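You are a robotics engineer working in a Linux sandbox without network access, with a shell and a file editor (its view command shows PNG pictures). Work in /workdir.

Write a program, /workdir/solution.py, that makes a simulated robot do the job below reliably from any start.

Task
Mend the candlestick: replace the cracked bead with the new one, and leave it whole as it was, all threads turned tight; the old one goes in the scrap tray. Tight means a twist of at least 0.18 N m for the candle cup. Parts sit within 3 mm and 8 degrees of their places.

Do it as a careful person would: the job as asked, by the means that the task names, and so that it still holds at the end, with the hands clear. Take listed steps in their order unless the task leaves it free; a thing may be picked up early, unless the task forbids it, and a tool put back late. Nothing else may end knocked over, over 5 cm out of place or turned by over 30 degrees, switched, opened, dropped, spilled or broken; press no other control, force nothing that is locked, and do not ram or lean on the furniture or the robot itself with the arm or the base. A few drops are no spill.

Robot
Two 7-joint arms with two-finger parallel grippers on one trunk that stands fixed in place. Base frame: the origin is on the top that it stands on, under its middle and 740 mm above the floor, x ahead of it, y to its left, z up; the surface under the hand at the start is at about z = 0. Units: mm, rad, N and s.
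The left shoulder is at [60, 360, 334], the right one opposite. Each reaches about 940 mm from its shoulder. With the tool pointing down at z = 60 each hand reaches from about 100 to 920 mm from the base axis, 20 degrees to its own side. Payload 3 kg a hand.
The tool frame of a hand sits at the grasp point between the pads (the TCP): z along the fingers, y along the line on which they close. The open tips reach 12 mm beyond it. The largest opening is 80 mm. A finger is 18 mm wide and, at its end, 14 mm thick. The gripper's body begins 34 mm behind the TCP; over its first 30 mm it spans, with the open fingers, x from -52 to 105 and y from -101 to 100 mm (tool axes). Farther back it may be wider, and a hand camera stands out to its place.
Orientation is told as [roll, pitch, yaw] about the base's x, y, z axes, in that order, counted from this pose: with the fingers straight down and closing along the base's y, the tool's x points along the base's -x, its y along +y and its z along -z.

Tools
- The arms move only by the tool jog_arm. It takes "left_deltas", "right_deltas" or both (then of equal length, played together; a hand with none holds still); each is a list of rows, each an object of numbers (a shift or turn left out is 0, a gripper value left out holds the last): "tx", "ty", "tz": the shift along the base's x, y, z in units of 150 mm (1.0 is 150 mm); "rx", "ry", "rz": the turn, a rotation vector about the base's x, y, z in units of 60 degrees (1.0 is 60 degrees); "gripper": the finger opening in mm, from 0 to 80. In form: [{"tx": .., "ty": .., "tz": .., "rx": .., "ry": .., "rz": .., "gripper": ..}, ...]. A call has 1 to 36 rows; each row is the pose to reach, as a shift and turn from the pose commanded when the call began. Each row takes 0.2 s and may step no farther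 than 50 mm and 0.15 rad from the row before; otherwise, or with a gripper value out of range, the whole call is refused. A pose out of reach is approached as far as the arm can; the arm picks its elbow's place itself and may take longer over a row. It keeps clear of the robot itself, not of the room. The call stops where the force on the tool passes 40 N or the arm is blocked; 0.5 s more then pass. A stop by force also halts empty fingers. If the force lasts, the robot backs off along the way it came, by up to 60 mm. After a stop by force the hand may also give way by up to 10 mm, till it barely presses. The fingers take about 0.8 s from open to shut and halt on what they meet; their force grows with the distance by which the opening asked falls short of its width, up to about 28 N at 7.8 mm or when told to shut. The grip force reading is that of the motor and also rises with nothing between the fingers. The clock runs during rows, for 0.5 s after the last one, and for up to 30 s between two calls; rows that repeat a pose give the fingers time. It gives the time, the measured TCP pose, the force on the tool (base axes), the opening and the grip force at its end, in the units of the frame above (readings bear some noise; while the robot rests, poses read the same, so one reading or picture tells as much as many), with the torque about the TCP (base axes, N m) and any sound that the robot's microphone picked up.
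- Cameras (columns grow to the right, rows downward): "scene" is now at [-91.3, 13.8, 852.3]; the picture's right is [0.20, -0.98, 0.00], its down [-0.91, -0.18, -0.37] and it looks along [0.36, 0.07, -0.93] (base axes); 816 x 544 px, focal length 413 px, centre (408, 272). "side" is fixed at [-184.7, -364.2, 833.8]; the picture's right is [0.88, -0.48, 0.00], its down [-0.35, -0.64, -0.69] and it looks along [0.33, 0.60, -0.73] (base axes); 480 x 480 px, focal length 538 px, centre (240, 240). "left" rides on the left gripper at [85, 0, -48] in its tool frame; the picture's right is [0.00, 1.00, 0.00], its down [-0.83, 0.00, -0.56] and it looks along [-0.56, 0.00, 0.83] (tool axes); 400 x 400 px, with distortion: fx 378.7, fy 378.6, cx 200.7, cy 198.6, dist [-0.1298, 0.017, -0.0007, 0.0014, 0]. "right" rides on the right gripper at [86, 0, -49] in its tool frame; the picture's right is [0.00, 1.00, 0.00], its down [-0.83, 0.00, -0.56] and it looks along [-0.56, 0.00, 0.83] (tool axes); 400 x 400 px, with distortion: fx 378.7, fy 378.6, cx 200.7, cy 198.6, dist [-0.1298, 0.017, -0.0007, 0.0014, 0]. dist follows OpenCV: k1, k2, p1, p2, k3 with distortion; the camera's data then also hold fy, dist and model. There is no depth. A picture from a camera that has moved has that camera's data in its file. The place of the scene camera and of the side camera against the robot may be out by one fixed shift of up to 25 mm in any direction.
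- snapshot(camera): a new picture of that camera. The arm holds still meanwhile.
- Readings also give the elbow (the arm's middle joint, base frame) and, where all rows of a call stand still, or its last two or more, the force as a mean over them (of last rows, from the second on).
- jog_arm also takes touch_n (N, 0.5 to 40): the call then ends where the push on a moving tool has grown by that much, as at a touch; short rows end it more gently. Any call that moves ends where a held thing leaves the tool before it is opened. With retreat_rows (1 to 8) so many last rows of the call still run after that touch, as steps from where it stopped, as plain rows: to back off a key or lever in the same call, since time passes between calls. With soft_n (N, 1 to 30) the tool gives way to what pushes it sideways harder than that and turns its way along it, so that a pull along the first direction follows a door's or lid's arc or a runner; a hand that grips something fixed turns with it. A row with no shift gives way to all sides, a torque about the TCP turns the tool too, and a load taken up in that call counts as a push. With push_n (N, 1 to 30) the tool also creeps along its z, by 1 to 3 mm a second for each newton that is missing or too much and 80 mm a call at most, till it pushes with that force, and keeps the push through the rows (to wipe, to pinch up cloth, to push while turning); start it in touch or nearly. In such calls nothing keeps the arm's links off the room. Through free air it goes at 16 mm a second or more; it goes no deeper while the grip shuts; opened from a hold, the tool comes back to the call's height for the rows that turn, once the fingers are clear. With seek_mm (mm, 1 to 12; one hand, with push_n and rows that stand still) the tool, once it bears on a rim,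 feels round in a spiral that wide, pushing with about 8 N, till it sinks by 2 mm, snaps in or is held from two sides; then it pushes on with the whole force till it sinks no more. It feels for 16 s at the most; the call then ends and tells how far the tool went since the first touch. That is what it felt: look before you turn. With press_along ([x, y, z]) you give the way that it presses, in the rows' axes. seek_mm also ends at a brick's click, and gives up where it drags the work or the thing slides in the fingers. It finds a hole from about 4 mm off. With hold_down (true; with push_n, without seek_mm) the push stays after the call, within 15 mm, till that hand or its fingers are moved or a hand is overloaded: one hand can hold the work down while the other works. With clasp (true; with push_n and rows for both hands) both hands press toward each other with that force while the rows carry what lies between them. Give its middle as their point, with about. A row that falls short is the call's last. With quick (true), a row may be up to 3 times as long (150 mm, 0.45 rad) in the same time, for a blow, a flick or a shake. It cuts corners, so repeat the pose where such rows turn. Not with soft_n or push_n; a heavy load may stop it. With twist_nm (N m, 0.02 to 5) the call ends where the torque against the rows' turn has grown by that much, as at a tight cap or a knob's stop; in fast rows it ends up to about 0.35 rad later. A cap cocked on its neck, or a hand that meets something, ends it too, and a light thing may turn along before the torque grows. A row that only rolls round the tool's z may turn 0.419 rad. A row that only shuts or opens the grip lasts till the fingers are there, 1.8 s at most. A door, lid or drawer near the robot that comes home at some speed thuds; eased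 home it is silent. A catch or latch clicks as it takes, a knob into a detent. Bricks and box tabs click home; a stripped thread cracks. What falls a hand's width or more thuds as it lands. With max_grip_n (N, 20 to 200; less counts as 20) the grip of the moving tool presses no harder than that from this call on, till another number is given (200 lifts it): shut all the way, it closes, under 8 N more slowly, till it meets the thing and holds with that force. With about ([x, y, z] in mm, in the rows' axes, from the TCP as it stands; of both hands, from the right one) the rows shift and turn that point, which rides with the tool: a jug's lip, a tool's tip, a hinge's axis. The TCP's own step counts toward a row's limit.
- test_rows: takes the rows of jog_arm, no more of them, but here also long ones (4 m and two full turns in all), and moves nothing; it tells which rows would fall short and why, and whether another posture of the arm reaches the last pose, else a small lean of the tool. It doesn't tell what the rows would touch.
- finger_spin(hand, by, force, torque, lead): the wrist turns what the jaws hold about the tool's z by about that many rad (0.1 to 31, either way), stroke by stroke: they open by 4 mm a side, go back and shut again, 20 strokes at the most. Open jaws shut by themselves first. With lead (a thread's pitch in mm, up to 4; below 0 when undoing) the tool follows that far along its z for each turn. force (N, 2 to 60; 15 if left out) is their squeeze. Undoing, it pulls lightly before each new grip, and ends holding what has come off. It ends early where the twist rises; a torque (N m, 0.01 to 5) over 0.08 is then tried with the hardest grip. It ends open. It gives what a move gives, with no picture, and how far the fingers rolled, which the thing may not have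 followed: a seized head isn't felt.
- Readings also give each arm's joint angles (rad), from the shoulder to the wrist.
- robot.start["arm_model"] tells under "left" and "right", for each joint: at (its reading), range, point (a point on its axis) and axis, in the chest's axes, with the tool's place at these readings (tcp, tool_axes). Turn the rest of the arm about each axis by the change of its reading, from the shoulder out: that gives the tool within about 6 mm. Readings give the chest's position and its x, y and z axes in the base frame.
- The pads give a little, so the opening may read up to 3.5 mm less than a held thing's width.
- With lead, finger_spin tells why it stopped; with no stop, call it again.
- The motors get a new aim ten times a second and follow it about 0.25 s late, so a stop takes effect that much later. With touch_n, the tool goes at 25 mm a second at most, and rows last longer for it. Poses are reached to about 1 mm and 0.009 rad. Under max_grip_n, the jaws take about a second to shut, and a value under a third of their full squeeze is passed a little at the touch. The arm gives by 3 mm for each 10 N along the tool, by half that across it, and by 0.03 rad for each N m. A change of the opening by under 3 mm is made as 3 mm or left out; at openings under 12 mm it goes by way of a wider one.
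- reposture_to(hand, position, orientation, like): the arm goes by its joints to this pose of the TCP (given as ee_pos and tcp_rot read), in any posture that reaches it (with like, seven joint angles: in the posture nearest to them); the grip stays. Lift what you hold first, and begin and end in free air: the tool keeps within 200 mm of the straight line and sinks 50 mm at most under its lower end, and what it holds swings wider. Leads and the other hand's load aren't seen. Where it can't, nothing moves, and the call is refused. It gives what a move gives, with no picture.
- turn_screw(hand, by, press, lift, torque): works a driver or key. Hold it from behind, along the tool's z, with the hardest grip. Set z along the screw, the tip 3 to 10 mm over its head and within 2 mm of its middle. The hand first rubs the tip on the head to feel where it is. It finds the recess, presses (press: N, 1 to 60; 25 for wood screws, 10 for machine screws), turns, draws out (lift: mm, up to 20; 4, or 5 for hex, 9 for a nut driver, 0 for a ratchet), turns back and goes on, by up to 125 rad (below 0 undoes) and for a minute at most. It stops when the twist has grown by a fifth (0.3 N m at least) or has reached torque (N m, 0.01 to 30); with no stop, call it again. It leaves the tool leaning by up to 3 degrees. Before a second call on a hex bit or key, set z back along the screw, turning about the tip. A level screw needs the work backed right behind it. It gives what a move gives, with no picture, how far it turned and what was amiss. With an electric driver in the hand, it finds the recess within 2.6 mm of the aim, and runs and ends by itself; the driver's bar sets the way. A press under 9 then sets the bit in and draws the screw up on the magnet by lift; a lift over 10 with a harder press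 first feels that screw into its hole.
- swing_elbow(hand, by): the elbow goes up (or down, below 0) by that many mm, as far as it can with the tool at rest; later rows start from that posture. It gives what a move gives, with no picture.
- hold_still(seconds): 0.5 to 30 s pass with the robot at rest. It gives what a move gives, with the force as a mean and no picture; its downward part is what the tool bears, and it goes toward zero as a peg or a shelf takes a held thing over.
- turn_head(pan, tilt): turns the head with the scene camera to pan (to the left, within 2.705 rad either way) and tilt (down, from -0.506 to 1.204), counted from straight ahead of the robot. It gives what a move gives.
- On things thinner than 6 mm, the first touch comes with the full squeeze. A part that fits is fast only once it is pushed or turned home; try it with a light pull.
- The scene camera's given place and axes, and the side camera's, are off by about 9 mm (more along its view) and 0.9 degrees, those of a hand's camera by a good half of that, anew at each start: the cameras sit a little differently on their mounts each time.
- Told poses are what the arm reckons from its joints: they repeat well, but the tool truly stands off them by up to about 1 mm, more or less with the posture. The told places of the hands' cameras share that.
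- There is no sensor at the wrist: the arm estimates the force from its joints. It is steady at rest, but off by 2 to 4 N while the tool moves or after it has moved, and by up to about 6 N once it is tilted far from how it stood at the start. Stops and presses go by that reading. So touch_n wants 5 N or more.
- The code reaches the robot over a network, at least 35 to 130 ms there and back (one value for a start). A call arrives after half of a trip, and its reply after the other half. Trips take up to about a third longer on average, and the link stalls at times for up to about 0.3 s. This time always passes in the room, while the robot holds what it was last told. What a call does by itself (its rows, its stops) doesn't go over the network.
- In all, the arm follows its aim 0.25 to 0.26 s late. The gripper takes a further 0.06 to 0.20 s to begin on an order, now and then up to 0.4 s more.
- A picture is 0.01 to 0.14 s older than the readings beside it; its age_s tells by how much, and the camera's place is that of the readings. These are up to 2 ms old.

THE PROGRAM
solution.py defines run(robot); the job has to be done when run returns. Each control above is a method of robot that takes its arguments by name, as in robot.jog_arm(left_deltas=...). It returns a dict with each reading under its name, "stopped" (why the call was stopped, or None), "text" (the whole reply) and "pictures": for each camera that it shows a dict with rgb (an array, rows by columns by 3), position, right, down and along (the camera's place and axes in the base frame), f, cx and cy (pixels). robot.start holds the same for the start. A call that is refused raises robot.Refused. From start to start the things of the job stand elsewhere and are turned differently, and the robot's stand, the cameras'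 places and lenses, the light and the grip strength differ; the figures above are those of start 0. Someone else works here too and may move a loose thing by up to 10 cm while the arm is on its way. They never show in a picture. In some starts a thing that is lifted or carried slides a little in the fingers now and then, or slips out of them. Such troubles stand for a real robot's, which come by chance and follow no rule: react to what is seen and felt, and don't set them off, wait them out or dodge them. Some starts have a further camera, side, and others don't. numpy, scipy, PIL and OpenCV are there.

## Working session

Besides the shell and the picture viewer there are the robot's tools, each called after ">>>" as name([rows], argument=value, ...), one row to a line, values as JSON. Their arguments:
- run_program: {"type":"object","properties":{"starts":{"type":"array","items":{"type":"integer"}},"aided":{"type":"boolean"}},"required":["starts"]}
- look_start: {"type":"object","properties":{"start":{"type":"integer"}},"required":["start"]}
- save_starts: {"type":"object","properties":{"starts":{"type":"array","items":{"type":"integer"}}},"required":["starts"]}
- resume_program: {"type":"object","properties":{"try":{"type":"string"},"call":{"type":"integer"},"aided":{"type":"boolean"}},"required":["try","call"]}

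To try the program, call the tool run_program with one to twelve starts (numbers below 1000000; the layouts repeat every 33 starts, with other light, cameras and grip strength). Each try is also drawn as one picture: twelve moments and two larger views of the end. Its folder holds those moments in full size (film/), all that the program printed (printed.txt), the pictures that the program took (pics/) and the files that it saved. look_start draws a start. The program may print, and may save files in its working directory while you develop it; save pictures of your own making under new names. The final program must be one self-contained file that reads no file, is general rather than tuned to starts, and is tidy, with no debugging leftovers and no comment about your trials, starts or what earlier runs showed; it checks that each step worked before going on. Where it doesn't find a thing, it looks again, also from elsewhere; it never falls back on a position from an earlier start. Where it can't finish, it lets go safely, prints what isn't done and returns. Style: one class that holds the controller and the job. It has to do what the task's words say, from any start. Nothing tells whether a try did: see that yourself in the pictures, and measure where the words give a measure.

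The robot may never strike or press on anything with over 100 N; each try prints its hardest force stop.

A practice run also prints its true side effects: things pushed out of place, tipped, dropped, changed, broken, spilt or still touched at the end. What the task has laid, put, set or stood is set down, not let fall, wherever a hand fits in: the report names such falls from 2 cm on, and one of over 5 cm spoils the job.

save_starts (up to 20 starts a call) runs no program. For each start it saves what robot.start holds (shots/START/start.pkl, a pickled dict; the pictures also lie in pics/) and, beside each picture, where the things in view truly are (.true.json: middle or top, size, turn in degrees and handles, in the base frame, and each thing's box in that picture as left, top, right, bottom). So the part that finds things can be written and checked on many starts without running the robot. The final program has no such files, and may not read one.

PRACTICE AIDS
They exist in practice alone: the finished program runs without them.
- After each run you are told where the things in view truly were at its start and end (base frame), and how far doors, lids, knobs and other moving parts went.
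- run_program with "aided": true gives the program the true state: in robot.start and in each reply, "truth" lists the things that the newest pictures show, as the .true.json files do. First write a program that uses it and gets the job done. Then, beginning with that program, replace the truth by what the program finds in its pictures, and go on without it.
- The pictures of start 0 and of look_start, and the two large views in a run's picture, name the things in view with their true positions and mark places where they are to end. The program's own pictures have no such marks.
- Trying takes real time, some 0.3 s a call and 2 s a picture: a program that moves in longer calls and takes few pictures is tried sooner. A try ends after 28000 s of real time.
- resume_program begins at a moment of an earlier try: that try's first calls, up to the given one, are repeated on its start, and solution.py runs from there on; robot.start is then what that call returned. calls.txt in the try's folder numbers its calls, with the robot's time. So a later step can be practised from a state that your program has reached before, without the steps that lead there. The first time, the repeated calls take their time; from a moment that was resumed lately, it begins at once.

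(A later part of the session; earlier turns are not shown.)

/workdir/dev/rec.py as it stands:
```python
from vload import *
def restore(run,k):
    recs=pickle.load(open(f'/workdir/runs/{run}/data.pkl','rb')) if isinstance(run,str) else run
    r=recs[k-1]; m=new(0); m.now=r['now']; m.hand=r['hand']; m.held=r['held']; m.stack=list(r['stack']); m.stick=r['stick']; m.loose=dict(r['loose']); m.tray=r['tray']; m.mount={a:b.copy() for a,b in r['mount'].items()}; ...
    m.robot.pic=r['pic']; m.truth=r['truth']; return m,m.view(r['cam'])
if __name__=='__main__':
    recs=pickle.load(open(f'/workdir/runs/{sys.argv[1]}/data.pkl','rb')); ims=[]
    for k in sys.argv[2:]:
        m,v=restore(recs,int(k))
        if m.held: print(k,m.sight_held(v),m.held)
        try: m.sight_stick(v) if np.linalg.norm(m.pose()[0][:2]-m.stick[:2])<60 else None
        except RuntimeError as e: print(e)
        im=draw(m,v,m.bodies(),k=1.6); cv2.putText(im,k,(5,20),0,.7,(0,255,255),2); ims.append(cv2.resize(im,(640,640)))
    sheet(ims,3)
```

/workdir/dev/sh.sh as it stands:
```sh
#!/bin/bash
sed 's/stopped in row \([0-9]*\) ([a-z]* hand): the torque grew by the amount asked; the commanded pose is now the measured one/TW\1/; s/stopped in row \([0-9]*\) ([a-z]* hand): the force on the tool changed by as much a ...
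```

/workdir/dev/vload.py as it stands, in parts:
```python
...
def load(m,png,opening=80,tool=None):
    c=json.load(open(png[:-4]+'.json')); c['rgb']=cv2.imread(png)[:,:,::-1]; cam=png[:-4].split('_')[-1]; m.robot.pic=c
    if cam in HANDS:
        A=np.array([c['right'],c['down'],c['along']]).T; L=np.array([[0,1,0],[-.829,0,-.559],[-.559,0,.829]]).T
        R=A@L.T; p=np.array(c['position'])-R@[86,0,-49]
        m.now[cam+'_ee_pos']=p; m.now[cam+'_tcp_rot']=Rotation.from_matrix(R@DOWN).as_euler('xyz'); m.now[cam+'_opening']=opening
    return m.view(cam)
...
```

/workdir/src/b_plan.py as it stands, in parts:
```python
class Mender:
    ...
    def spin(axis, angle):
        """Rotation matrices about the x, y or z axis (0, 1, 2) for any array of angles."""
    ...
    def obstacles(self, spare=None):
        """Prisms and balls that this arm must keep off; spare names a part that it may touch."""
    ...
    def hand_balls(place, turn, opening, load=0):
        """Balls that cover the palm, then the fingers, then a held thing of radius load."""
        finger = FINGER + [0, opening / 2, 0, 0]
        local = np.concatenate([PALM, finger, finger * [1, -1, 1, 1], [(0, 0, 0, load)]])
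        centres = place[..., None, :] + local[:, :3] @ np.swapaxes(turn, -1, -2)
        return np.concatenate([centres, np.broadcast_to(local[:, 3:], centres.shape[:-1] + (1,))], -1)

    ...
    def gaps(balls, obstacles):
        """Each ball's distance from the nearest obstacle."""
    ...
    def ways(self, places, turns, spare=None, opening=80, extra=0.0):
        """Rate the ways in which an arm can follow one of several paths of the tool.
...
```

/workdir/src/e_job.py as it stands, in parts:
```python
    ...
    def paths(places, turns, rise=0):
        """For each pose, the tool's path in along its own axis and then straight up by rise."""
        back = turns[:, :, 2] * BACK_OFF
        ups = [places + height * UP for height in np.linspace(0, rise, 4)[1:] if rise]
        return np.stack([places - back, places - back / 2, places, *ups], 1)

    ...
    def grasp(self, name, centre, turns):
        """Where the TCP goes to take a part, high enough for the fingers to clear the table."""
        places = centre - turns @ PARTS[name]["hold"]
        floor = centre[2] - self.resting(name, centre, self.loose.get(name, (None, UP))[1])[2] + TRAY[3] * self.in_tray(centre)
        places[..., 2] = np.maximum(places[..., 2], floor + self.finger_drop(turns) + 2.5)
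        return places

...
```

```bash
cd /workdir/dev && grep -E "locate new|mount|locate stick" ../runs/020_start8/log.txt | cut -c1-260 | head -6; cat > t18.py <<'E'
from rec import *
recs=pickle.load(open(f'/workdir/runs/020_start7/data.pkl','rb')); m,v=restore(recs,len(recs)); m.overview={}
t=m.truth['candlestick leaflet']; m.leaflet=(*t['centre'][:2],math.radians(t['yaw']))
m.now=dict(m.now); m.now['left_joint angles']=[0.97,-1.19,-0.92,2.42,-0.83,1.66,0.41]; m.now['right_joint angles']=[-0.65,-0.6,0.25,2.5,0.15,1.23,-0.09]
c=np.array([90.,-3,18]); m.loose={'new':(c,UP)}
for hold in ((4,0,3),(0,0,7),(-4,0,6),(4,0,7)):
  PARTS['new']['hold']=hold; res=[]
  for side in (-0.4,-0.2,0,0.2,0.4):
    for lean in np.arange(-0.8,1.3,0.1):
        Y=np.arange(48)*np.pi/24
        turns=m.spin(2,Y)@m.spin(0,side)@m.spin(1,lean)@DOWN; paths=m.paths(m.grasp('new',c,turns),turns)
        balls=m.hand_balls(paths,np.broadcast_to(turns[:,None],paths.shape+(3,)),56)[...,:-1,:]; palm=balls[...,:len(PALM),:]
        room=np.minimum(m.gaps(balls,m.obstacles('new')).min((1,2)),(palm[...,2]-palm[...,3]).min((1,2)))
        if room.max()>2:
            out=''
            for m.hand in HANDS:
                w=m.ways(paths,turns[:,None],'new',56); out+=f' | {m.hand} '+(f'{w[0][0]:.1f} yaw {Y[w[0][1]]:.2f} room {room[w[0][1]]:.0f} {w[0][2].round(1)}' if w else '')
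            res.append((room.max(),f'side {side} lean {lean:.1f} room {room.max():.0f} yaw {Y[room.argmax()]:.2f} rise {paths[room.argmax(),2,2]-18:.0f}'+out))
  print(hold); [print('  ',r[1]) for r in sorted(res)[::-1][:7]]
E
python3 t18.py
```

```text
      locate stick ([152.42, 215.77, 0.0], 0.00, 0.86) true [164, 241, 81] y-118 t0
      locate new ([84.13, 17.59, 18.0], 0.00, 0.85) true [91, 43, 18] y16 t0
      locate stick ([164.06, 231.03, 0.0], 0.00, 0.84) true [164, 241, 81] y-118 t0
      locate stick ([164.7, 231.25, 0.0], 0.00, 0.84) true [164, 241, 81] y-118 t0
      locate stick ([161.08, 231.63, 0.0], 0.00, 0.83) true [164, 241, 81] y-118 t0
      locate new ([83.33, 27.85, 18.0], 0.00, 0.85) true [91, 43, 18] y16 t0
(4, 0, 3)
   side 0.4 lean 0.5 room 13 yaw 0.52 rise 6 | right 3.3 yaw 0.52 room 13 [ 0.5  0.2  0.7  2.7  0.8  0.7 -0.2] | left 3.3 yaw 0.52 room 13 [ 1.4  0.2 -0.2  2.6  0.8  0.9  1.1]
   side 0.4 lean 0.6 room 12 yaw 0.65 rise 6 | right 3.1 yaw 0.65 room 12 [ 0.7  0.3  0.4  2.5  0.6  0.8 -0.2] | left 3.5 yaw 0.52 room 11 [1.1 0.3 0.  2.6 0.9 0.9 1. ]
   side -0.4 lean 0.6 room 12 yaw 5.37 rise 6 | right 3.5 yaw 5.50 room 12 [0.4 0.2 0.7 2.7 1.  0.7 1.1] | left 3.4 yaw 5.50 room 12 [ 1.1  0.3  0.1  2.5  0.6  1.  -0.3]
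   side 0.4 lean 0.4 room 11 yaw 0.39 rise 6 | right 3.7 yaw 0.39 room 11 [ 0.5  0.2  0.7  2.8  1.1  0.5 -0.3] | left 3.4 yaw 0.39 room 11 [ 1.4  0.2 -0.2  2.5  0.6  0.9  1.2]
   side -0.4 lean 0.5 room 10 yaw 5.50 rise 6 | right 3.5 yaw 5.50 room 10 [0.8 0.2 0.3 2.7 1.  0.7 1.2] | left 3.6 yaw 5.50 room 10 [ 1.4  0.3 -0.2  2.5  0.8  0.9 -0.3]
   side -0.4 lean 0.4 room 10 yaw 5.76 rise 6 | right 3.8 yaw 5.63 room 9 [0.8 0.2 0.5 2.6 0.7 0.7 1.4] | left 4.1 yaw 5.63 room 9 [ 1.3  0.2 -0.1  2.6  0.9  0.7 -0.3]
   side 0.2 lean 0.9 room 9 yaw 0.65 rise 3 | right 4.3 yaw 0.52 room 8 [0.8 0.5 0.4 2.3 0.5 1.1 0.1] | left 7.1 yaw 0.26 room 4 [1.  0.4 0.1 2.5 1.  1.  0.5]
(0, 0, 7)
   side 0.4 lean 0.5 room 12 yaw 0.39 rise 6 | right 3.4 yaw 0.39 room 12 [ 0.9  0.2  0.3  2.7  1.   0.7 -0.3] | left 3.2 yaw 0.39 room 12 [ 1.3  0.3 -0.   2.5  0.7  0.9  1.1]
   side -0.4 lean 0.5 room 12 yaw 5.63 rise 6 | right 3.6 yaw 5.63 room 12 [0.9 0.2 0.3 2.6 0.8 0.7 1.2] | left 3.8 yaw 5.50 room 8 [ 1.3  0.3 -0.1  2.5  0.8  0.9 -0.3]
   side 0.4 lean 0.6 room 12 yaw 0.52 rise 6 | right 3.1 yaw 0.65 room 12 [ 0.7  0.3  0.4  2.5  0.6  0.8 -0.2] | left 3.4 yaw 0.39 room 11 [1.1 0.3 0.1 2.5 0.8 0.9 1. ]
   side -0.4 lean 0.6 room 12 yaw 5.50 rise 6 | right 3.5 yaw 5.50 room 12 [0.4 0.2 0.7 2.7 1.  0.7 1.1] | left 3.4 yaw 5.50 room 12 [ 1.1  0.3  0.1  2.5  0.6  1.  -0.3]
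   side 0.2 lean 0.9 room 11 yaw 0.65 rise 4 | right 4.1 yaw 0.52 room 10 [0.8 0.5 0.4 2.3 0.5 1.1 0.1] | left 6.3 yaw 0.26 room 5 [1.  0.4 0.  2.5 1.  1.  0.5]
   side -0.2 lean 0.9 room 11 yaw 5.37 rise 4 | right 3.6 yaw 5.63 room 11 [0.2 0.4 0.8 2.7 1.2 0.7 0.5] | left 3.4 yaw 5.50 room 11 [ 1.2  0.5 -0.   2.1  0.5  1.3 -0. ]
   side 0.4 lean 0.4 room 10 yaw 0.39 rise 6 | right 3.8 yaw 0.39 room 10 [ 0.5  0.2  0.8  2.8  1.1  0.5 -0.3] | left 3.4 yaw 0.39 room 10 [ 1.5  0.3 -0.2  2.5  0.7  0.9  1.2]
(-4, 0, 6)
   side -0.2 lean 0.9 room 12 yaw 5.50 rise 7 | right 3.6 yaw 5.63 room 11 [0.2 0.4 0.8 2.7 1.2 0.7 0.5] | left 3.3 yaw 5.50 room 12 [ 1.2  0.5 -0.   2.2  0.5  1.3 -0. ]
   side 0.4 lean 0.6 room 12 yaw 0.39 rise 7 | right 3.2 yaw 0.52 room 12 [ 0.7  0.3  0.5  2.6  0.8  0.8 -0.2] | left 3.3 yaw 0.39 room 12 [1.1 0.3 0.  2.5 0.8 0.9 1. ]
   side -0.4 lean 0.6 room 12 yaw 5.63 rise 7 | right 3.6 yaw 5.63 room 12 [0.6 0.3 0.5 2.6 0.9 0.7 1.1] | left 3.6 yaw 5.50 room 10 [ 1.1  0.3  0.1  2.5  0.6  0.9 -0.3]
   side 0.4 lean 0.5 room 11 yaw 0.39 rise 7 | right 3.5 yaw 0.39 room 11 [ 0.9  0.2  0.3  2.7  1.   0.7 -0.3] | left 3.3 yaw 0.39 room 11 [ 1.3  0.3 -0.1  2.5  0.7  0.9  1.1]
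   side 0.2 lean 0.9 room 11 yaw 0.65 rise 7 | right 4.1 yaw 0.52 room 9 [0.7 0.5 0.4 2.3 0.5 1.1 0.1] | left 6.1 yaw 0.13 room 3 [ 1.1  0.4 -0.   2.4  0.9  1.1  0.5]
   side -0.4 lean 0.5 room 11 yaw 5.76 rise 7 | right 3.9 yaw 5.63 room 8 [0.5 0.3 0.7 2.6 0.7 0.7 1.3] | left 4.2 yaw 5.63 room 8 [ 1.5  0.2 -0.3  2.6  0.9  0.9 -0.3]
   side 0.4 lean 0.4 room 10 yaw 0.26 rise 7 | right 4.1 yaw 0.26 room 10 [ 0.2  0.2  1.   2.8  1.2  0.4 -0.3] | left 3.5 yaw 0.26 room 10 [ 1.3  0.3 -0.   2.5  0.5  0.9  1.2]
(4, 0, 7)
   side 0.4 lean 0.5 room 13 yaw 0.52 rise 6 | right 3.3 yaw 0.52 room 13 [ 0.5  0.2  0.7  2.7  0.8  0.7 -0.2] | left 3.3 yaw 0.52 room 13 [ 1.4  0.2 -0.2  2.6  0.8  0.9  1.1]
   side 0.4 lean 0.4 room 12 yaw 0.39 rise 6 | right 3.6 yaw 0.39 room 12 [ 0.5  0.2  0.7  2.8  1.1  0.5 -0.3] | left 3.3 yaw 0.39 room 12 [ 1.4  0.3 -0.2  2.5  0.6  0.9  1.2]
   side -0.4 lean 0.5 room 12 yaw 5.50 rise 6 | right 3.4 yaw 5.50 room 12 [0.8 0.2 0.3 2.7 1.  0.7 1.2] | left 3.5 yaw 5.50 room 12 [ 1.4  0.3 -0.2  2.5  0.8  0.9 -0.3]
   side 0.4 lean 0.6 room 12 yaw 0.52 rise 6 | right 3.1 yaw 0.65 room 12 [ 0.7  0.3  0.4  2.5  0.6  0.9 -0.2] | left 3.4 yaw 0.52 room 12 [1.1 0.3 0.  2.6 0.9 0.9 1. ]
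   side -0.4 lean 0.6 room 12 yaw 5.37 rise 6 | right 3.5 yaw 5.50 room 12 [0.4 0.2 0.7 2.7 1.  0.7 1.1] | left 3.4 yaw 5.50 room 12 [ 1.1  0.3  0.1  2.4  0.6  1.  -0.3]
   side 0.2 lean 0.8 room 11 yaw 0.92 rise 3 | right 5.1 yaw 0.52 room 3 [0.8 0.4 0.4 2.4 0.5 1.  0.1] | left 
   side -0.2 lean 0.8 room 10 yaw 5.37 rise 3 | right 4.1 yaw 5.50 room 8 [0.3 0.3 0.7 2.8 1.4 0.7 0.5] | left 3.3 yaw 5.37 room 10 [ 1.2  0.5  0.1  2.2  0.4  1.2 -0. ]
```

```bash
cd /workdir && for s in 22 4 11; do bash dev/sh.sh 020_start$s 150 | grep -E "seized \(cup,.*,20\]|held .*cup|didn't find|picture" | grep -B1 -A1 -E "held|seized" | grep -v "^--" | tr '\n' ' ' | sed 's/\[[0-9]*\] picture/\np/g; s/Trouble: the candle cup//g; s/right//g; s/left//g' | grep held | head -7 | cut -c1-170; echo; done; grep -h "mount" runs/020_start22/log.txt | cut -c1-100
```

```text
p 15  held True (cup,[0.96,-0.63,5.91],[-0.0,-0.0,-1.0]) world [269.05,61.23,79.79] tilt 0.2 true [270,61,78] y95 t0 
p 36  held True (cup,[3.33,-0.04,2.93],[-0.0,-0.0,-1.0]) world [174.11,146.73,194.96] tilt 0.1 true [172,147,192] y130 t0  didn't find the rod. 
p 37  held True (cup,[3.56,-0.15,2.26],[-0.0,-0.0,-1.0]) world [170.85,146.56,193.13] tilt 0.1 true [169,146,189] y130 t0  didn't find the rod. 
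p 38  held True (cup,[3.44,-0.06,2.03],[-0.0,-0.0,-1.0]) world [170.23,146.78,191.95] tilt 0.1 true [168,147,188] y130 t0  didn't find the rod. 
p 39  held True (cup,[3.25,-0.23,2.23],[-0.0,-0.0,-1.0]) world [169.84,146.73,191.96] tilt 0.1 true [168,146,188] y130 t0 
p 40  held True (cup,[3.57,-0.73,2.45],[-0.0,-0.0,-1.0]) world [179.82,30.5,79.83] tilt 0.2 true [178,29,76] y160 t0 
p 43  held True (cup,[3.23,-0.39,2.22],[-0.0,0.0,-1.0]) world [173.71,139.53,195.78] tilt 0.2 true [172,139,192] y138 t0  didn't find the rod. 

p 15  held True (cup,[2.96,-0.46,3.84],[-0.0,0.01,-1.0]) world [212.15,268.08,82.14] tilt 0.1 true [211,270,79] y77 t1 
p 37  held True (cup,[3.67,-0.17,1.78],[0.0,0.0,-1.0]) world [193.13,139.91,196.52] tilt 0.2 true [194,142,193] y21 t0  didn't find the rod. 
p 38  held True (cup,[4.11,0.09,1.69],[0.0,0.0,-1.0]) world [194.06,143.64,191.82] tilt 0.0 true [195,146,188] y21 t0  didn't find the rod. 
p 39  held True (cup,[1.64,0.12,4.27],[0.0,0.0,-1.0]) world [195.16,145.93,189.34] tilt 0.0 true [196,146,188] y21 t0 

p 15  held True (cup,[1.56,-0.02,5.45],[-0.0,0.0,-1.0]) world [327.85,60.39,79.95] tilt 0.2 true [329,60,78] y78 t0 
p 37  held True (cup,[0.98,0.29,4.41],[0.0,-0.01,-1.0]) world [265.11,-76.49,194.59] tilt 0.1 true [266,-77,193] y48 t1  didn't find the rod. 
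p 38  held True (cup,[1.24,-0.0,4.02],[0.0,-0.01,-1.0]) world [266.18,-76.3,192.48] tilt 0.1 true [268,-76,190] y47 t1 

   mount [-2.7684, 3.4448, 0.3556, -0.0017, -0.0053, -0.0002] stick [202.99, 142.47, 0.0] true [204,
```

```bash
cd /workdir; wc -l src/*.py; cat src/a1_head.py src/a2_shapes.py src/b_plan.py
```

```text
   81 src/a1_head.py
   25 src/a2_shapes.py
  321 src/b_plan.py
  249 src/c_see.py
  192 src/d_look.py
  367 src/e_job.py
 1235 total
"""Mend the candlestick: swap its cracked bead for the new one and screw the cup tight again.

Lengths are in mm and angles in rad, in the robot's base frame unless said otherwise.
"""
import math
from operator import itemgetter

import cv2
import numpy as np
from scipy.optimize import least_squares
from scipy.spatial.distance import cdist
from scipy.spatial.transform import Rotation

first = itemgetter(0)

HANDS = ("right", "left")
UP = np.array([0.0, 0.0, 1.0])
DOWN = np.diag([-1.0, 1.0, -1.0])

# The arms: joints turn about z and y in turn, each a link's offset from the one before.
SHOULDER = {"left": np.array([60.0, 360, 334]), "right": np.array([60.0, -360, 334])}
SENSE = {"left": np.array([-1.0, 1, -1, 1, -1, 1, -1]), "right": np.ones(7)}
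LINKS = np.array([[0, 0, 0], [0, 0, 0], [0, 0, 0], [82.5, 0, 316], [-82.5, 0, 384], [0, 0, 0], [-88, 0, 207]])
EFFORT = np.array([1.0, 1.5, 1.0, 1.5, 0.6, 0.6, 0.35])
ELBOW_BEND = 0.9

# Balls that cover the right arm (link, x, y, z, radius), of which the left is the mirror image,
# and a hand (x, y, z, radius in the tool frame).
ARM = np.array([
    (0, 0, -75, 0, 58), (0, 0, -30, -40, 60), (1, 0, 75, 0, 58), (1, 0, 30, 50, 60), (1, 0, 0, 130, 58),
    (1, 0, 0, 200, 58), (2, 0, 0, 250, 55), (2, 45, 30, 290, 55), (2, 82, 55, 316, 56),
    (3, 0, -55, 0, 56), (3, -45, -30, 35, 55), (3, -82, 0, 75, 57), (4, 0, 0, -240, 57), (4, 0, 35, -185, 50),
    (4, 0, 75, -135, 38), (4, 0, 85, -90, 38), (4, 0, 88, -50, 40), (4, 0, 82, 0, 50), (4, 0, 30, 0, 50),
    (5, 0, 0, 0, 48), (5, -45, 0, 0, 48), (5, -88, 0, -32, 50), (5, -88, 0, 20, 46), (6, 0, 0, -137, 46),
    (6, 0, -50, -128, 26), (6, 0, -74, -126, 25), (6, 0, 60, -96, 10), (6, 0, 88, -96, 10)])
PALM = np.array(
    [(0, y, -50, 17) for y in (-86, -58, -29, 0, 29, 58, 86)] + [(0, y, -80, 21) for y in (-81, -41, 0, 41, 81)]
    + [(0, 0, -105, 32), (-40, 0, -58, 16), (-40, 0, -76, 16), (42, 0, -85, 9), (60, 0, -77, 9)]
    + [(x, 0, z, 14) for x in (82, 96) for z in (-52, -69)], float)
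FINGER = np.array([(0, 7, 3, 9), (0, 9, -11, 12), (0, 12, -25, 14)], float)

# Upright prisms (x, y, yaw, half length, half width, rounding, foot, top): the robot's stand and
# mast, and the bounds of the room that the arms keep to.
FIXED = np.array(
    [(0, 0, 0, 0, 0, 50, 0, 46), (0, 0, 0, 0, 0, 42, 46, 92), (-21, 0, 0, 90, 20, 6, 91, 106),
     (1550, 0, 0, 1000, 2000, 0, 0, 2000), (-1290, 0, 0, 1000, 2000, 0, 0, 2000), (-1110, 0, 0, 1000, 2000, 0, 0, 290)]
    + [prism for side in (-1, 1) for prism in (
        (19, 360 * side, 0, 83, 65, 30, 0, 25), (25, 360 * side, 0, 45, 15, 62, 0, 140),
        (60, 360 * side, 0, 0, 0, 62, 0, 270), (0, 1520 * side, 0, 2000, 1000, 0, 0, 220))])
MAST = np.array([(-8 - 152 * t, 0, 110 + 740 * t, 24) for t in np.linspace(0, 1, 24)] + [(-140, 0, 860, 110)])

# What the arms keep above until the table has been seen.
UNSEEN = (380, 0, 0, 230, 520, 0, 0, 270)

# The hand's camera and its line of sight, in the tool frame.
LENS, SIGHT = np.array([86.0, 0, -49]), np.array([-0.56, 0, 0.83])

# The parts: radius, height, height of the middle on the whole candlestick, width between the
# fingers, where the middle lies in the tool frame when held, and the lean of the tool that keeps
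# the palm clear of the rod.
PARTS = {
    "large": dict(radius=23, height=42, seat=51),
    "cracked": dict(radius=20, height=36, seat=90, width=40, hold=(2, 0, 1.5), lean=0.7),
    "new": dict(radius=20, height=36, seat=90, width=40, hold=(4, 0, 3), lean=0.7),
    "flat": dict(radius=22, height=19, seat=117.5, width=44, hold=(0, 0, 0), lean=0.7),
    "small": dict(radius=17, height=26, seat=140, width=34, hold=(2, 0, 1.5), lean=0.7),
    "cup": dict(radius=18, height=40, seat=173, width=30, hold=(0, 0, 6), lean=0.0),
}
NAMES = {"stick": "the candlestick", "tray": "the scrap tray", "cup": "the candle cup",
         **{name: f"the {name} bead" for name in ("cracked", "new", "flat", "small")}}
FOUND = ("large", "cracked", "flat", "small", "cup")
MENDED = ("large", "new", "flat", "small", "cup")
ROD_TOP = 162
THREAD = 3
TIGHT = 0.18
TRAY = (60, 50, 24, 4)
LEAFLET = (210, 96, 265)
MIDDLE = np.array([170.0, 0, 0])
YAWS = np.arange(24) * np.pi / 12
BACK_OFF = 60
MOST_STEPS, MOST_TROUBLES = 200, 20
# Shapes as convex pieces turned on a lathe (radius and height about the middle), and the rings
# on their ends (radius, height, shade inside, least cosine of the view from which they show).
SHAPES = {name: [[(PARTS[name]["radius"] * math.cos(a), PARTS[name]["height"] / 2 * math.sin(a) / math.sin(arc))
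                  for a in np.linspace(-arc, arc, 21)]]
          for name, arc in dict(large=1.15, cracked=1.12, new=1.12, flat=1.0, small=0.96).items()}
SHAPES["cup"] = [[(9.5, -20), (9.5, -14)], [(9.5, -14), (15, -8), (15, 16)], [(15, 16), (18, 20)]]
SHAPES["foot"] = [[(51, 0), (52, 2), (52, 11), (47, 16)]]
RINGS = {name: [(radius, end * (part["height"] / 2 - depth), None, 0.4) for end in (1, -1)
                for radius, depth in ((3.55, 0.7), (4.35, 0))] for name, part in PARTS.items()}
RINGS["cup"] = [(11.5, 20, "dark", 0.25)]
RINGS["rod"] = [(2.2, ROD_TOP, "bright", 0.97)]

# Colours as stretches in the plane of log(red / green) and log(blue / green), and their spread.
TABLE_COLOUR = np.array([0.265, -0.225])
COLOURS = {
    "large": ((-0.45, 0.0), (-1.8, 0.1), 0.17),
    "cracked": ((0.55, 0.25), (1.5, 0.6), 0.13),
    "new": ((0.55, 0.25), (1.5, 0.6), 0.13),
    "flat": ((0.04, -0.16), (0.09, -0.36), 0.055),
    "small": ((0.3, 0.4), (0.55, 1.2), 0.15),
    "cup": ((0.35, -0.75), (0.55, -1.6), 0.22),
    "tray": ((0.7, 0.0), (1.7, -0.2), 0.1),
    "paper": ((0.0, -0.03), (0.04, -0.11), 0.05),
    "table": ((0.21, -0.15), (0.31, -0.26), 0.05),
}

class Mender:
    """Holds the controller (kinematics, planning, moves, vision) and the job."""

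    def __init__(self, robot):
        self.robot = robot
        self.now = robot.start
        self.limits = np.array(robot.start["arm_model"]["right"]["range"])
        self.limits[3, 0] = ELBOW_BEND
        self.rng = np.random.default_rng(0)
        self.hand = HANDS[0]
        self.cast = {}
        self.mount = {camera: np.zeros(6) for camera in (*HANDS, "scene")}
        self.overview = None
        self.calibrated = set()
        self.stick = None
        self.tray = None
        self.leaflet = None
        self.stack = list(FOUND)
        self.loose = {}
        self.held = None
        self.lost = []
        self.blanks = []
        self.shunned = []
        self.misses = 0
        self.swap = False
        self.wound = THREAD * 2 * np.pi + 0.7
        self.seat = None
        self.twists = []
        self.scrapped = False
        self.tight = False

    # ------------------------------------------------------------------ kinematics

    @staticmethod
    def spin(axis, angle):
        """Rotation matrices about the x, y or z axis (0, 1, 2) for any array of angles."""
        angle = np.asarray(angle, float)
        turn = np.zeros(angle.shape + (3, 3))
        i, j = (axis + 1) % 3, (axis + 2) % 3
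        turn[..., axis, axis] = 1
        turn[..., i, i] = turn[..., j, j] = np.cos(angle)
        turn[..., j, i] = np.sin(angle)
        turn[..., i, j] = -np.sin(angle)
        return turn

    def aim(self, yaw, lean):
        """The tool's axes with the fingers down, leant so that the camera rises, then turned."""
        return self.spin(2, yaw) @ self.spin(1, lean) @ DOWN

    def chain(self, joints, hand=None):
        """Places and axes of an arm's seven links; the last is the tool."""
        hand = hand or self.hand
        joints = np.asarray(joints, float) * SENSE[hand]
        turn = np.broadcast_to(np.eye(3), joints.shape[:-1] + (3, 3))
        place, places, turns = SHOULDER[hand], [], []
        for k in range(7):
            place = place + turn @ LINKS[k]
            turn = turn @ self.spin(1 if k % 2 else 2, joints[..., k])
            places.append(place)
            turns.append(turn)
        return np.stack(places, -2), np.stack(turns, -3)

    def slack(self, joints):
        """How far the postures are from the nearest joint limit."""
        return np.minimum(joints - self.limits[:, 0], self.limits[:, 1] - joints).min(-1)

    def postures(self, place, turn):
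        """Postures that reach a pose, one for each of many angles of the last joint."""
        q7 = np.linspace(*self.limits[6], 72) * SENSE[self.hand][6]
        wrist = turn @ self.spin(2, -q7)
        span = place - wrist @ LINKS[6] - SHOULDER[self.hand]
        upper, fore = np.linalg.norm(LINKS[3:5], axis=1)
        straight = math.atan2(LINKS[3, 0], LINKS[3, 2]) - math.atan2(LINKS[4, 0], LINKS[4, 2])
        found = []
        with np.errstate(invalid="ignore", divide="ignore"):
            q4 = straight + np.arccos(((span ** 2).sum(1) - upper ** 2 - fore ** 2) / (2 * upper * fore))
            in_fore = self.spin(1, -q4) @ LINKS[3] + LINKS[4]
            in_wrist = np.einsum("nij,ni->nj", wrist, span)
            roll = np.arcsin(-in_wrist[:, 1] / in_fore[:, 0])
            for q5 in (roll, np.pi - roll):
                q6 = np.arctan2(in_fore[:, 0] * np.cos(q5), in_fore[:, 2]) - np.arctan2(in_wrist[:, 0], in_wrist[:, 2])
                arm = wrist @ self.spin(1, -q6) @ self.spin(2, -q5) @ self.spin(1, -q4)
                for s in (1, -1):
                    q1, q3 = np.arctan2(s * arm[:, 1, 2], s * arm[:, 0, 2]), np.arctan2(s * arm[:, 2, 1], -s * arm[:, 2, 0])
                    found.append(np.stack([q1, s * np.arccos(arm[:, 2, 2]), q3, q4, q5, q6, q7], 1))
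        middle = self.limits.mean(1)
        found = (np.concatenate(found) * SENSE[self.hand] - middle + np.pi) % (2 * np.pi) - np.pi + middle
        return found[self.slack(found) > 0]

    def follow(self, joints, place, turn):
        """The postures in which short straight moves to these poses end."""
        for _ in range(2):
            places, turns = self.chain(joints)
            axes = np.stack([turns[..., k, :, 1 if k % 2 else 2] for k in range(7)], -2) * SENSE[self.hand][:, None]
            rates = np.concatenate([np.cross(axes, places[..., 6:, :] - places) / 300, axes], -1)
            twist = np.cross(turns[..., 6, :, :], turn, axis=-2).sum(-1) / 2
            error = np.concatenate([(place - places[..., 6, :]) / 300, twist], -1)
            square = np.swapaxes(rates, -1, -2) @ rates + 1e-5 * np.eye(6)
            joints = joints + (rates @ np.linalg.solve(square, error[..., None]))[..., 0]
        return joints

    # ------------------------------------------------------------------ room around the arms

    def obstacles(self, spare=None):
        """Prisms and balls that this arm must keep off; spare names a part that it may touch."""
        prisms = [*FIXED, UNSEEN] if self.overview is None else list(FIXED)
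        if self.stick is not None:
            prisms += [(*self.stick[:2], 0, 0, 0, 52, 0, 22), (*self.stick[:2], 0, 0, 0, 30, 0, 30)]
            if spare not in self.stack:
                prisms.append((*self.stick[:2], 0, 0, 0, 3, 0, ROD_TOP))
                for name in self.stack:
                    part = PARTS[name]
                    prisms.append((*self.stick[:2], 0, 0, 0, part["radius"], 0, part["seat"] + part["height"] / 2))
        for name, (centre, _) in self.loose.items():
            if name != spare:
                prisms.append((*centre[:2], 0, 0, 0, PARTS[name]["radius"] + 2, 0, centre[2] + 20))
        if self.tray is not None:
            (x, y, yaw), (length, width, height, _) = self.tray, TRAY
            for u, v, a, b in ((length - 2, 0, 2, width), (2 - length, 0, 2, width),
                               (0, width - 2, length, 2), (0, 2 - width, length, 2)):
                prisms.append((*([x, y] + self.spin(2, yaw)[:2, :2] @ [u, v]), yaw, a, b, 0, 0, height))
        if self.leaflet is not None:
            length, depth, height = LEAFLET
            prisms += [(*self.leaflet, length, depth * (1 - t), 10, 0, height * (t + 1 / 8) + 8) for t in np.arange(8) / 8]
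        other = HANDS[1 - HANDS.index(self.hand)]
        places, turns = self.chain(self.joints(other), other)
        balls = [MAST, self.arm_balls(places, turns, other), self.hand_balls(places[6], turns[6], 80)]
        return np.array(prisms, np.float32), np.concatenate(balls)

    def arm_balls(self, places, turns, hand=None):
        link, offsets = ARM[:, 0], ARM[:, 1:4] * [1, SENSE[hand or self.hand][0], 1]
        centres = places[..., link, :] + np.einsum("...nij,nj->...ni", turns[..., link, :, :], offsets)
        return np.concatenate([centres, np.broadcast_to(ARM[:, 4:], centres.shape[:-1] + (1,))], -1)

    @staticmethod
    def hand_balls(place, turn, opening, load=0):
        """Balls that cover the palm, then the fingers, then a held thing of radius load."""
        finger = FINGER + [0, opening / 2, 0, 0]
        local = np.concatenate([PALM, finger, finger * [1, -1, 1, 1], [(0, 0, 0, load)]])
        centres = place[..., None, :] + local[:, :3] @ np.swapaxes(turn, -1, -2)
        return np.concatenate([centres, np.broadcast_to(local[:, 3:], centres.shape[:-1] + (1,))], -1)

    @staticmethod
    def gaps(balls, obstacles):
        """Each ball's distance from the nearest obstacle."""
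        prisms, others = obstacles
        x, y, z = (balls[..., k, None].astype(np.float32) for k in range(3))
        x, y, cos, sin = x - prisms[:, 0], y - prisms[:, 1], np.cos(prisms[:, 2]), np.sin(prisms[:, 2])
        side = np.hypot(np.maximum(abs(x * cos + y * sin) - prisms[:, 3], 0),
                        np.maximum(abs(y * cos - x * sin) - prisms[:, 4], 0)) - prisms[:, 5]
        tall = np.maximum(prisms[:, 6] - z, z - prisms[:, 7])
        solid = np.hypot(np.maximum(side, 0), np.maximum(tall, 0)) + np.minimum(np.maximum(side, tall), 0)
        round_ = (cdist(balls[..., :3].reshape(-1, 3), others[:, :3]) - others[:, 3]).min(1)
        return np.minimum(solid.min(-1), round_.reshape(balls.shape[:-1])) - balls[..., 3]

    def arm_room(self, joints, obstacles):
        """The least distance of the arm's links from the obstacles, the table and each other."""
        places, turns = self.chain(joints)
        arm = self.arm_balls(places, turns)
        palm = self.hand_balls(places[..., 6, :], turns[..., 6, :, :], 80)[..., :len(PALM), :]
        moving = arm[..., 4:, :]
        room = np.minimum(self.gaps(moving, obstacles), moving[..., 2] - moving[..., 3]).min(-1)
        for near, far, give in ((arm[..., :7, :], arm[..., 14:, :], 0), (arm[..., :7, :], palm, 0),
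                                (arm[..., 12:18, :], palm[..., [0, 6, 7, 11, 18, 20], :], 15)):
            between = near[..., :, None, :] - far[..., None, :, :]
            apart = np.linalg.norm(between[..., :3], axis=-1) - near[..., :, None, 3] - far[..., None, :, 3]
            room = np.minimum(room, apart.min((-1, -2)) + give)
        return room

    def free_room(self, joints, obstacles):
        """The least room of a travelling arm, its hand and its load."""
        places, turns = self.chain(joints)
        load = PARTS[self.held[0]]["radius"] + 10 if self.held else 0
        balls = self.hand_balls(places[..., 6, :], turns[..., 6, :, :], self.reading("opening"), load)
        room = np.minimum(self.gaps(balls, obstacles), balls[..., 2] - balls[..., 3]).min(-1)
        return np.minimum(room, self.arm_room(joints, obstacles))

    # ------------------------------------------------------------------ planning

    def ways(self, places, turns, spare=None, opening=80, extra=0.0):
        """Rate the ways in which an arm can follow one of several paths of the tool.

        places and turns hold one path to a row, extra a cost for each path. Gives a list of
        (cost, row, first posture), the best first.
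        """
        turns = np.broadcast_to(turns, places.shape + (3,))
        obstacles = self.obstacles(spare)
        balls = self.hand_balls(places, turns, opening)[..., :-1, :]
        palm = balls[..., :len(PALM), :]
        room = np.minimum(self.gaps(balls, obstacles).min((1, 2)), (palm[..., 2] - palm[..., 3]).min((1, 2)))
        found = [(row, q) for row in np.flatnonzero(room > 2) for q in self.postures(places[row, 0], turns[row, 0])]
        if not found:
            return []
        rows, begin = (np.array(column) for column in zip(*found))
        here = self.joints()
        cost = (np.broadcast_to(extra, room.shape) + 6 / room.clip(2, 40))[rows]
        cost = cost + 0.5 * np.linalg.norm((begin - here) * EFFORT, axis=1) + 0.25 * (begin[:, [1, 2, 4]] ** 2).sum(1)
        joints, worst = begin, np.zeros(len(rows))
        for k in range(places.shape[1]):
            after = self.follow(joints, places[rows, k], turns[rows, k])
            slack, clear = self.slack(after), self.arm_room(after, obstacles)
            worst = np.maximum(worst, 0.3 / slack.clip(0.01, 0.5) + 40 / clear.clip(1, 70))
            keep = (slack > 0.04) & (clear > 12) & (abs(after - joints)[:, :6].max(1) < 0.35)
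            rows, begin, cost, joints, worst = rows[keep], begin[keep], cost[keep], after[keep], worst[keep]
            if not len(rows):
                return []
        return [(cost[i] + worst[i], rows[i], begin[i]) for i in np.argsort(cost + worst)]

    def route(self, goal):
        """Postures that lead in straight lines of the joints, clear of everything, to goal."""
        here, obstacles = self.joints(), self.obstacles()
        ends = self.free_room(np.array([here, goal]), obstacles)
        steps = np.linalg.norm((goal - here) * EFFORT) / 0.03

        def shortfall(knots, count):
            lines = np.concatenate(np.linspace(knots[:, :-1], knots[:, 1:], int(count) + 3), 1)
            away = np.linalg.norm((lines[..., None, :] - [here, goal]) * EFFORT, axis=-1)
            return ((ends - 2 + 40 * away).min(-1).clip(None, 25) - self.free_room(lines, obstacles)).clip(0)

        if not shortfall(np.array([[here, goal]]), steps).any():
            return [goal]
        for vias in (1, 2, 3):
            best = mean = np.linspace(here, goal, vias + 2)
            spread = np.pad(np.full((vias, 7), 0.2 + 0.1 * vias), ((1, 1), (0, 0)))
            for turn in range(12):
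                knots = np.concatenate([[best], mean + spread * self.rng.normal(size=(47,) + mean.shape)])
                knots[:, 1:-1] = knots[:, 1:-1].clip(self.limits[:, 0] + 0.06, self.limits[:, 1] - 0.06)
                short = shortfall(knots, min(steps / 2, 24) / (vias + 1) + 3)
                length = np.linalg.norm(np.diff(knots, axis=1) * EFFORT, axis=2).sum(1)
                elite = knots[np.argsort(length + 0.1 * short.max(1) + 0.3 * short.mean(1))[:8]]
                best, mean, spread = elite[0], elite.mean(0), 0.5 * spread + 0.6 * elite.std(0)
                if turn >= 3 and shortfall(best[None], steps / vias + 10).max() < 1.5:
                    return list(best[1:])
        return None

    # ------------------------------------------------------------------ moves

    def reading(self, name, hand=None):
        return np.array(self.now[f"{hand or self.hand}_{name}"], float)

    def joints(self, hand=None):
        return self.reading("joint angles", hand)

    def pose(self):
        return self.reading("ee_pos"), Rotation.from_euler("xyz", self.reading("tcp_rot")).as_matrix() @ DOWN

    def jog(self, rows, **limits):
        """Play rows of (shift, turn vector); tells why the call was stopped, if it was."""
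        keys = ("tx", "ty", "tz", "rx", "ry", "rz")
        rows = [dict(zip(keys, map(float, (*(shift / 150), *(turn * 3 / math.pi))))) for shift, turn in rows]
        self.now = self.robot.jog_arm(**{self.hand + "_deltas": rows}, **limits)
        return self.now["stopped"]

    def slide(self, place, turn=None, step=25.0, **limits):
        """Move the tool along a straight line, by step mm a row."""
        here, axes = self.pose()
        twist = np.zeros(3) if turn is None else Rotation.from_matrix(turn @ axes.T).as_rotvec()
        count = min(36, math.ceil(max(np.linalg.norm(place - here) / step, np.linalg.norm(twist) / 0.12, 1)))
        return self.jog([((place - here) * t, twist * t) for t in np.arange(1, count + 1) / count], **limits)

    def roll(self, angle, step, pause=0, **limits):
        """Turn the upright tool about its own axis, anticlockwise as seen from above."""
        count = math.ceil(abs(angle) / step)
        twist = -angle * self.pose()[1][:, 2]
        return self.jog([(np.zeros(3), twist * max(k, 0) / count) for k in range(1 - pause, count + 1)], **limits)

    def settle(self, place, turn, within=0.4):
        """Go to a nearby pose and correct what is missing; tells whether it was reached."""
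        for _ in range(4):
            here, axes = self.pose()
            if np.linalg.norm(place - here) < within and Rotation.from_matrix(turn @ axes.T).magnitude() < within / 60:
                break
            if self.slide(place, turn):
                return False
        return np.linalg.norm(place - self.pose()[0]) < within + 1

    def grip(self, opening):
        self.now = self.robot.jog_arm(**{self.hand + "_deltas": [{"gripper": float(opening)}]})

    def travel(self, goal):
        """Take the arm to a posture; tells whether there was a way."""
        for via in self.route(goal) or ():
            here = self.joints()
            count = math.ceil(abs((via - here) * EFFORT).max() / 0.9)
            for joints in np.linspace(here, via, count + 1)[1:]:
                places, turns = self.chain(joints)
                try:
                    self.now = self.robot.reposture_to(
                        hand=self.hand, position=places[6].tolist(), like=joints.tolist(),
                        orientation=Rotation.from_matrix(turns[6] @ DOWN).as_euler("xyz").tolist())
                except self.robot.Refused:
                    return False
                self.check(not self.now["stopped"], f"the arm was stopped on its way: {self.now['stopped']}")
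        return abs(self.joints() - goal).max() < 0.3

    def enter(self, ways):
        """Travel to the start of the best way that can be got to, and give its row."""
        tried = []
        for _, row, joints in ways:
            if len(tried) < 6 and all(abs(joints - other).max() > 0.4 for other in tried):
                if self.travel(joints):
                    return row
                tried.append(joints)
        raise LookupError(f"the {self.hand} arm has no clear way there")

    @staticmethod
    def check(condition, trouble):
        if not condition:
            raise RuntimeError(trouble)

    def stand_by(self):
        """Hold the hand high at its own side, with the shoulder turned away from the candlestick."""
        side = np.sign(SHOULDER[self.hand][1])
        turns = self.aim(side * np.array([[0.0], [0.4], [0.8]]), 0.0)
        ways = self.ways(np.tile([410.0, 490 * side, 380], (3, 1, 1)), turns)[:200]
        if ways and self.stick is not None:
            shoulder = self.arm_balls(*self.chain([way[2] for way in ways]))[:, :4]
            room = (np.linalg.norm(shoulder[..., :2] - self.stick[:2], axis=-1) - shoulder[..., 3]).min(1)
            ways = [ways[i] for i in np.argsort([way[0] for way in ways] - room.clip(0, 190) / 15)]
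        self.enter(ways)
```

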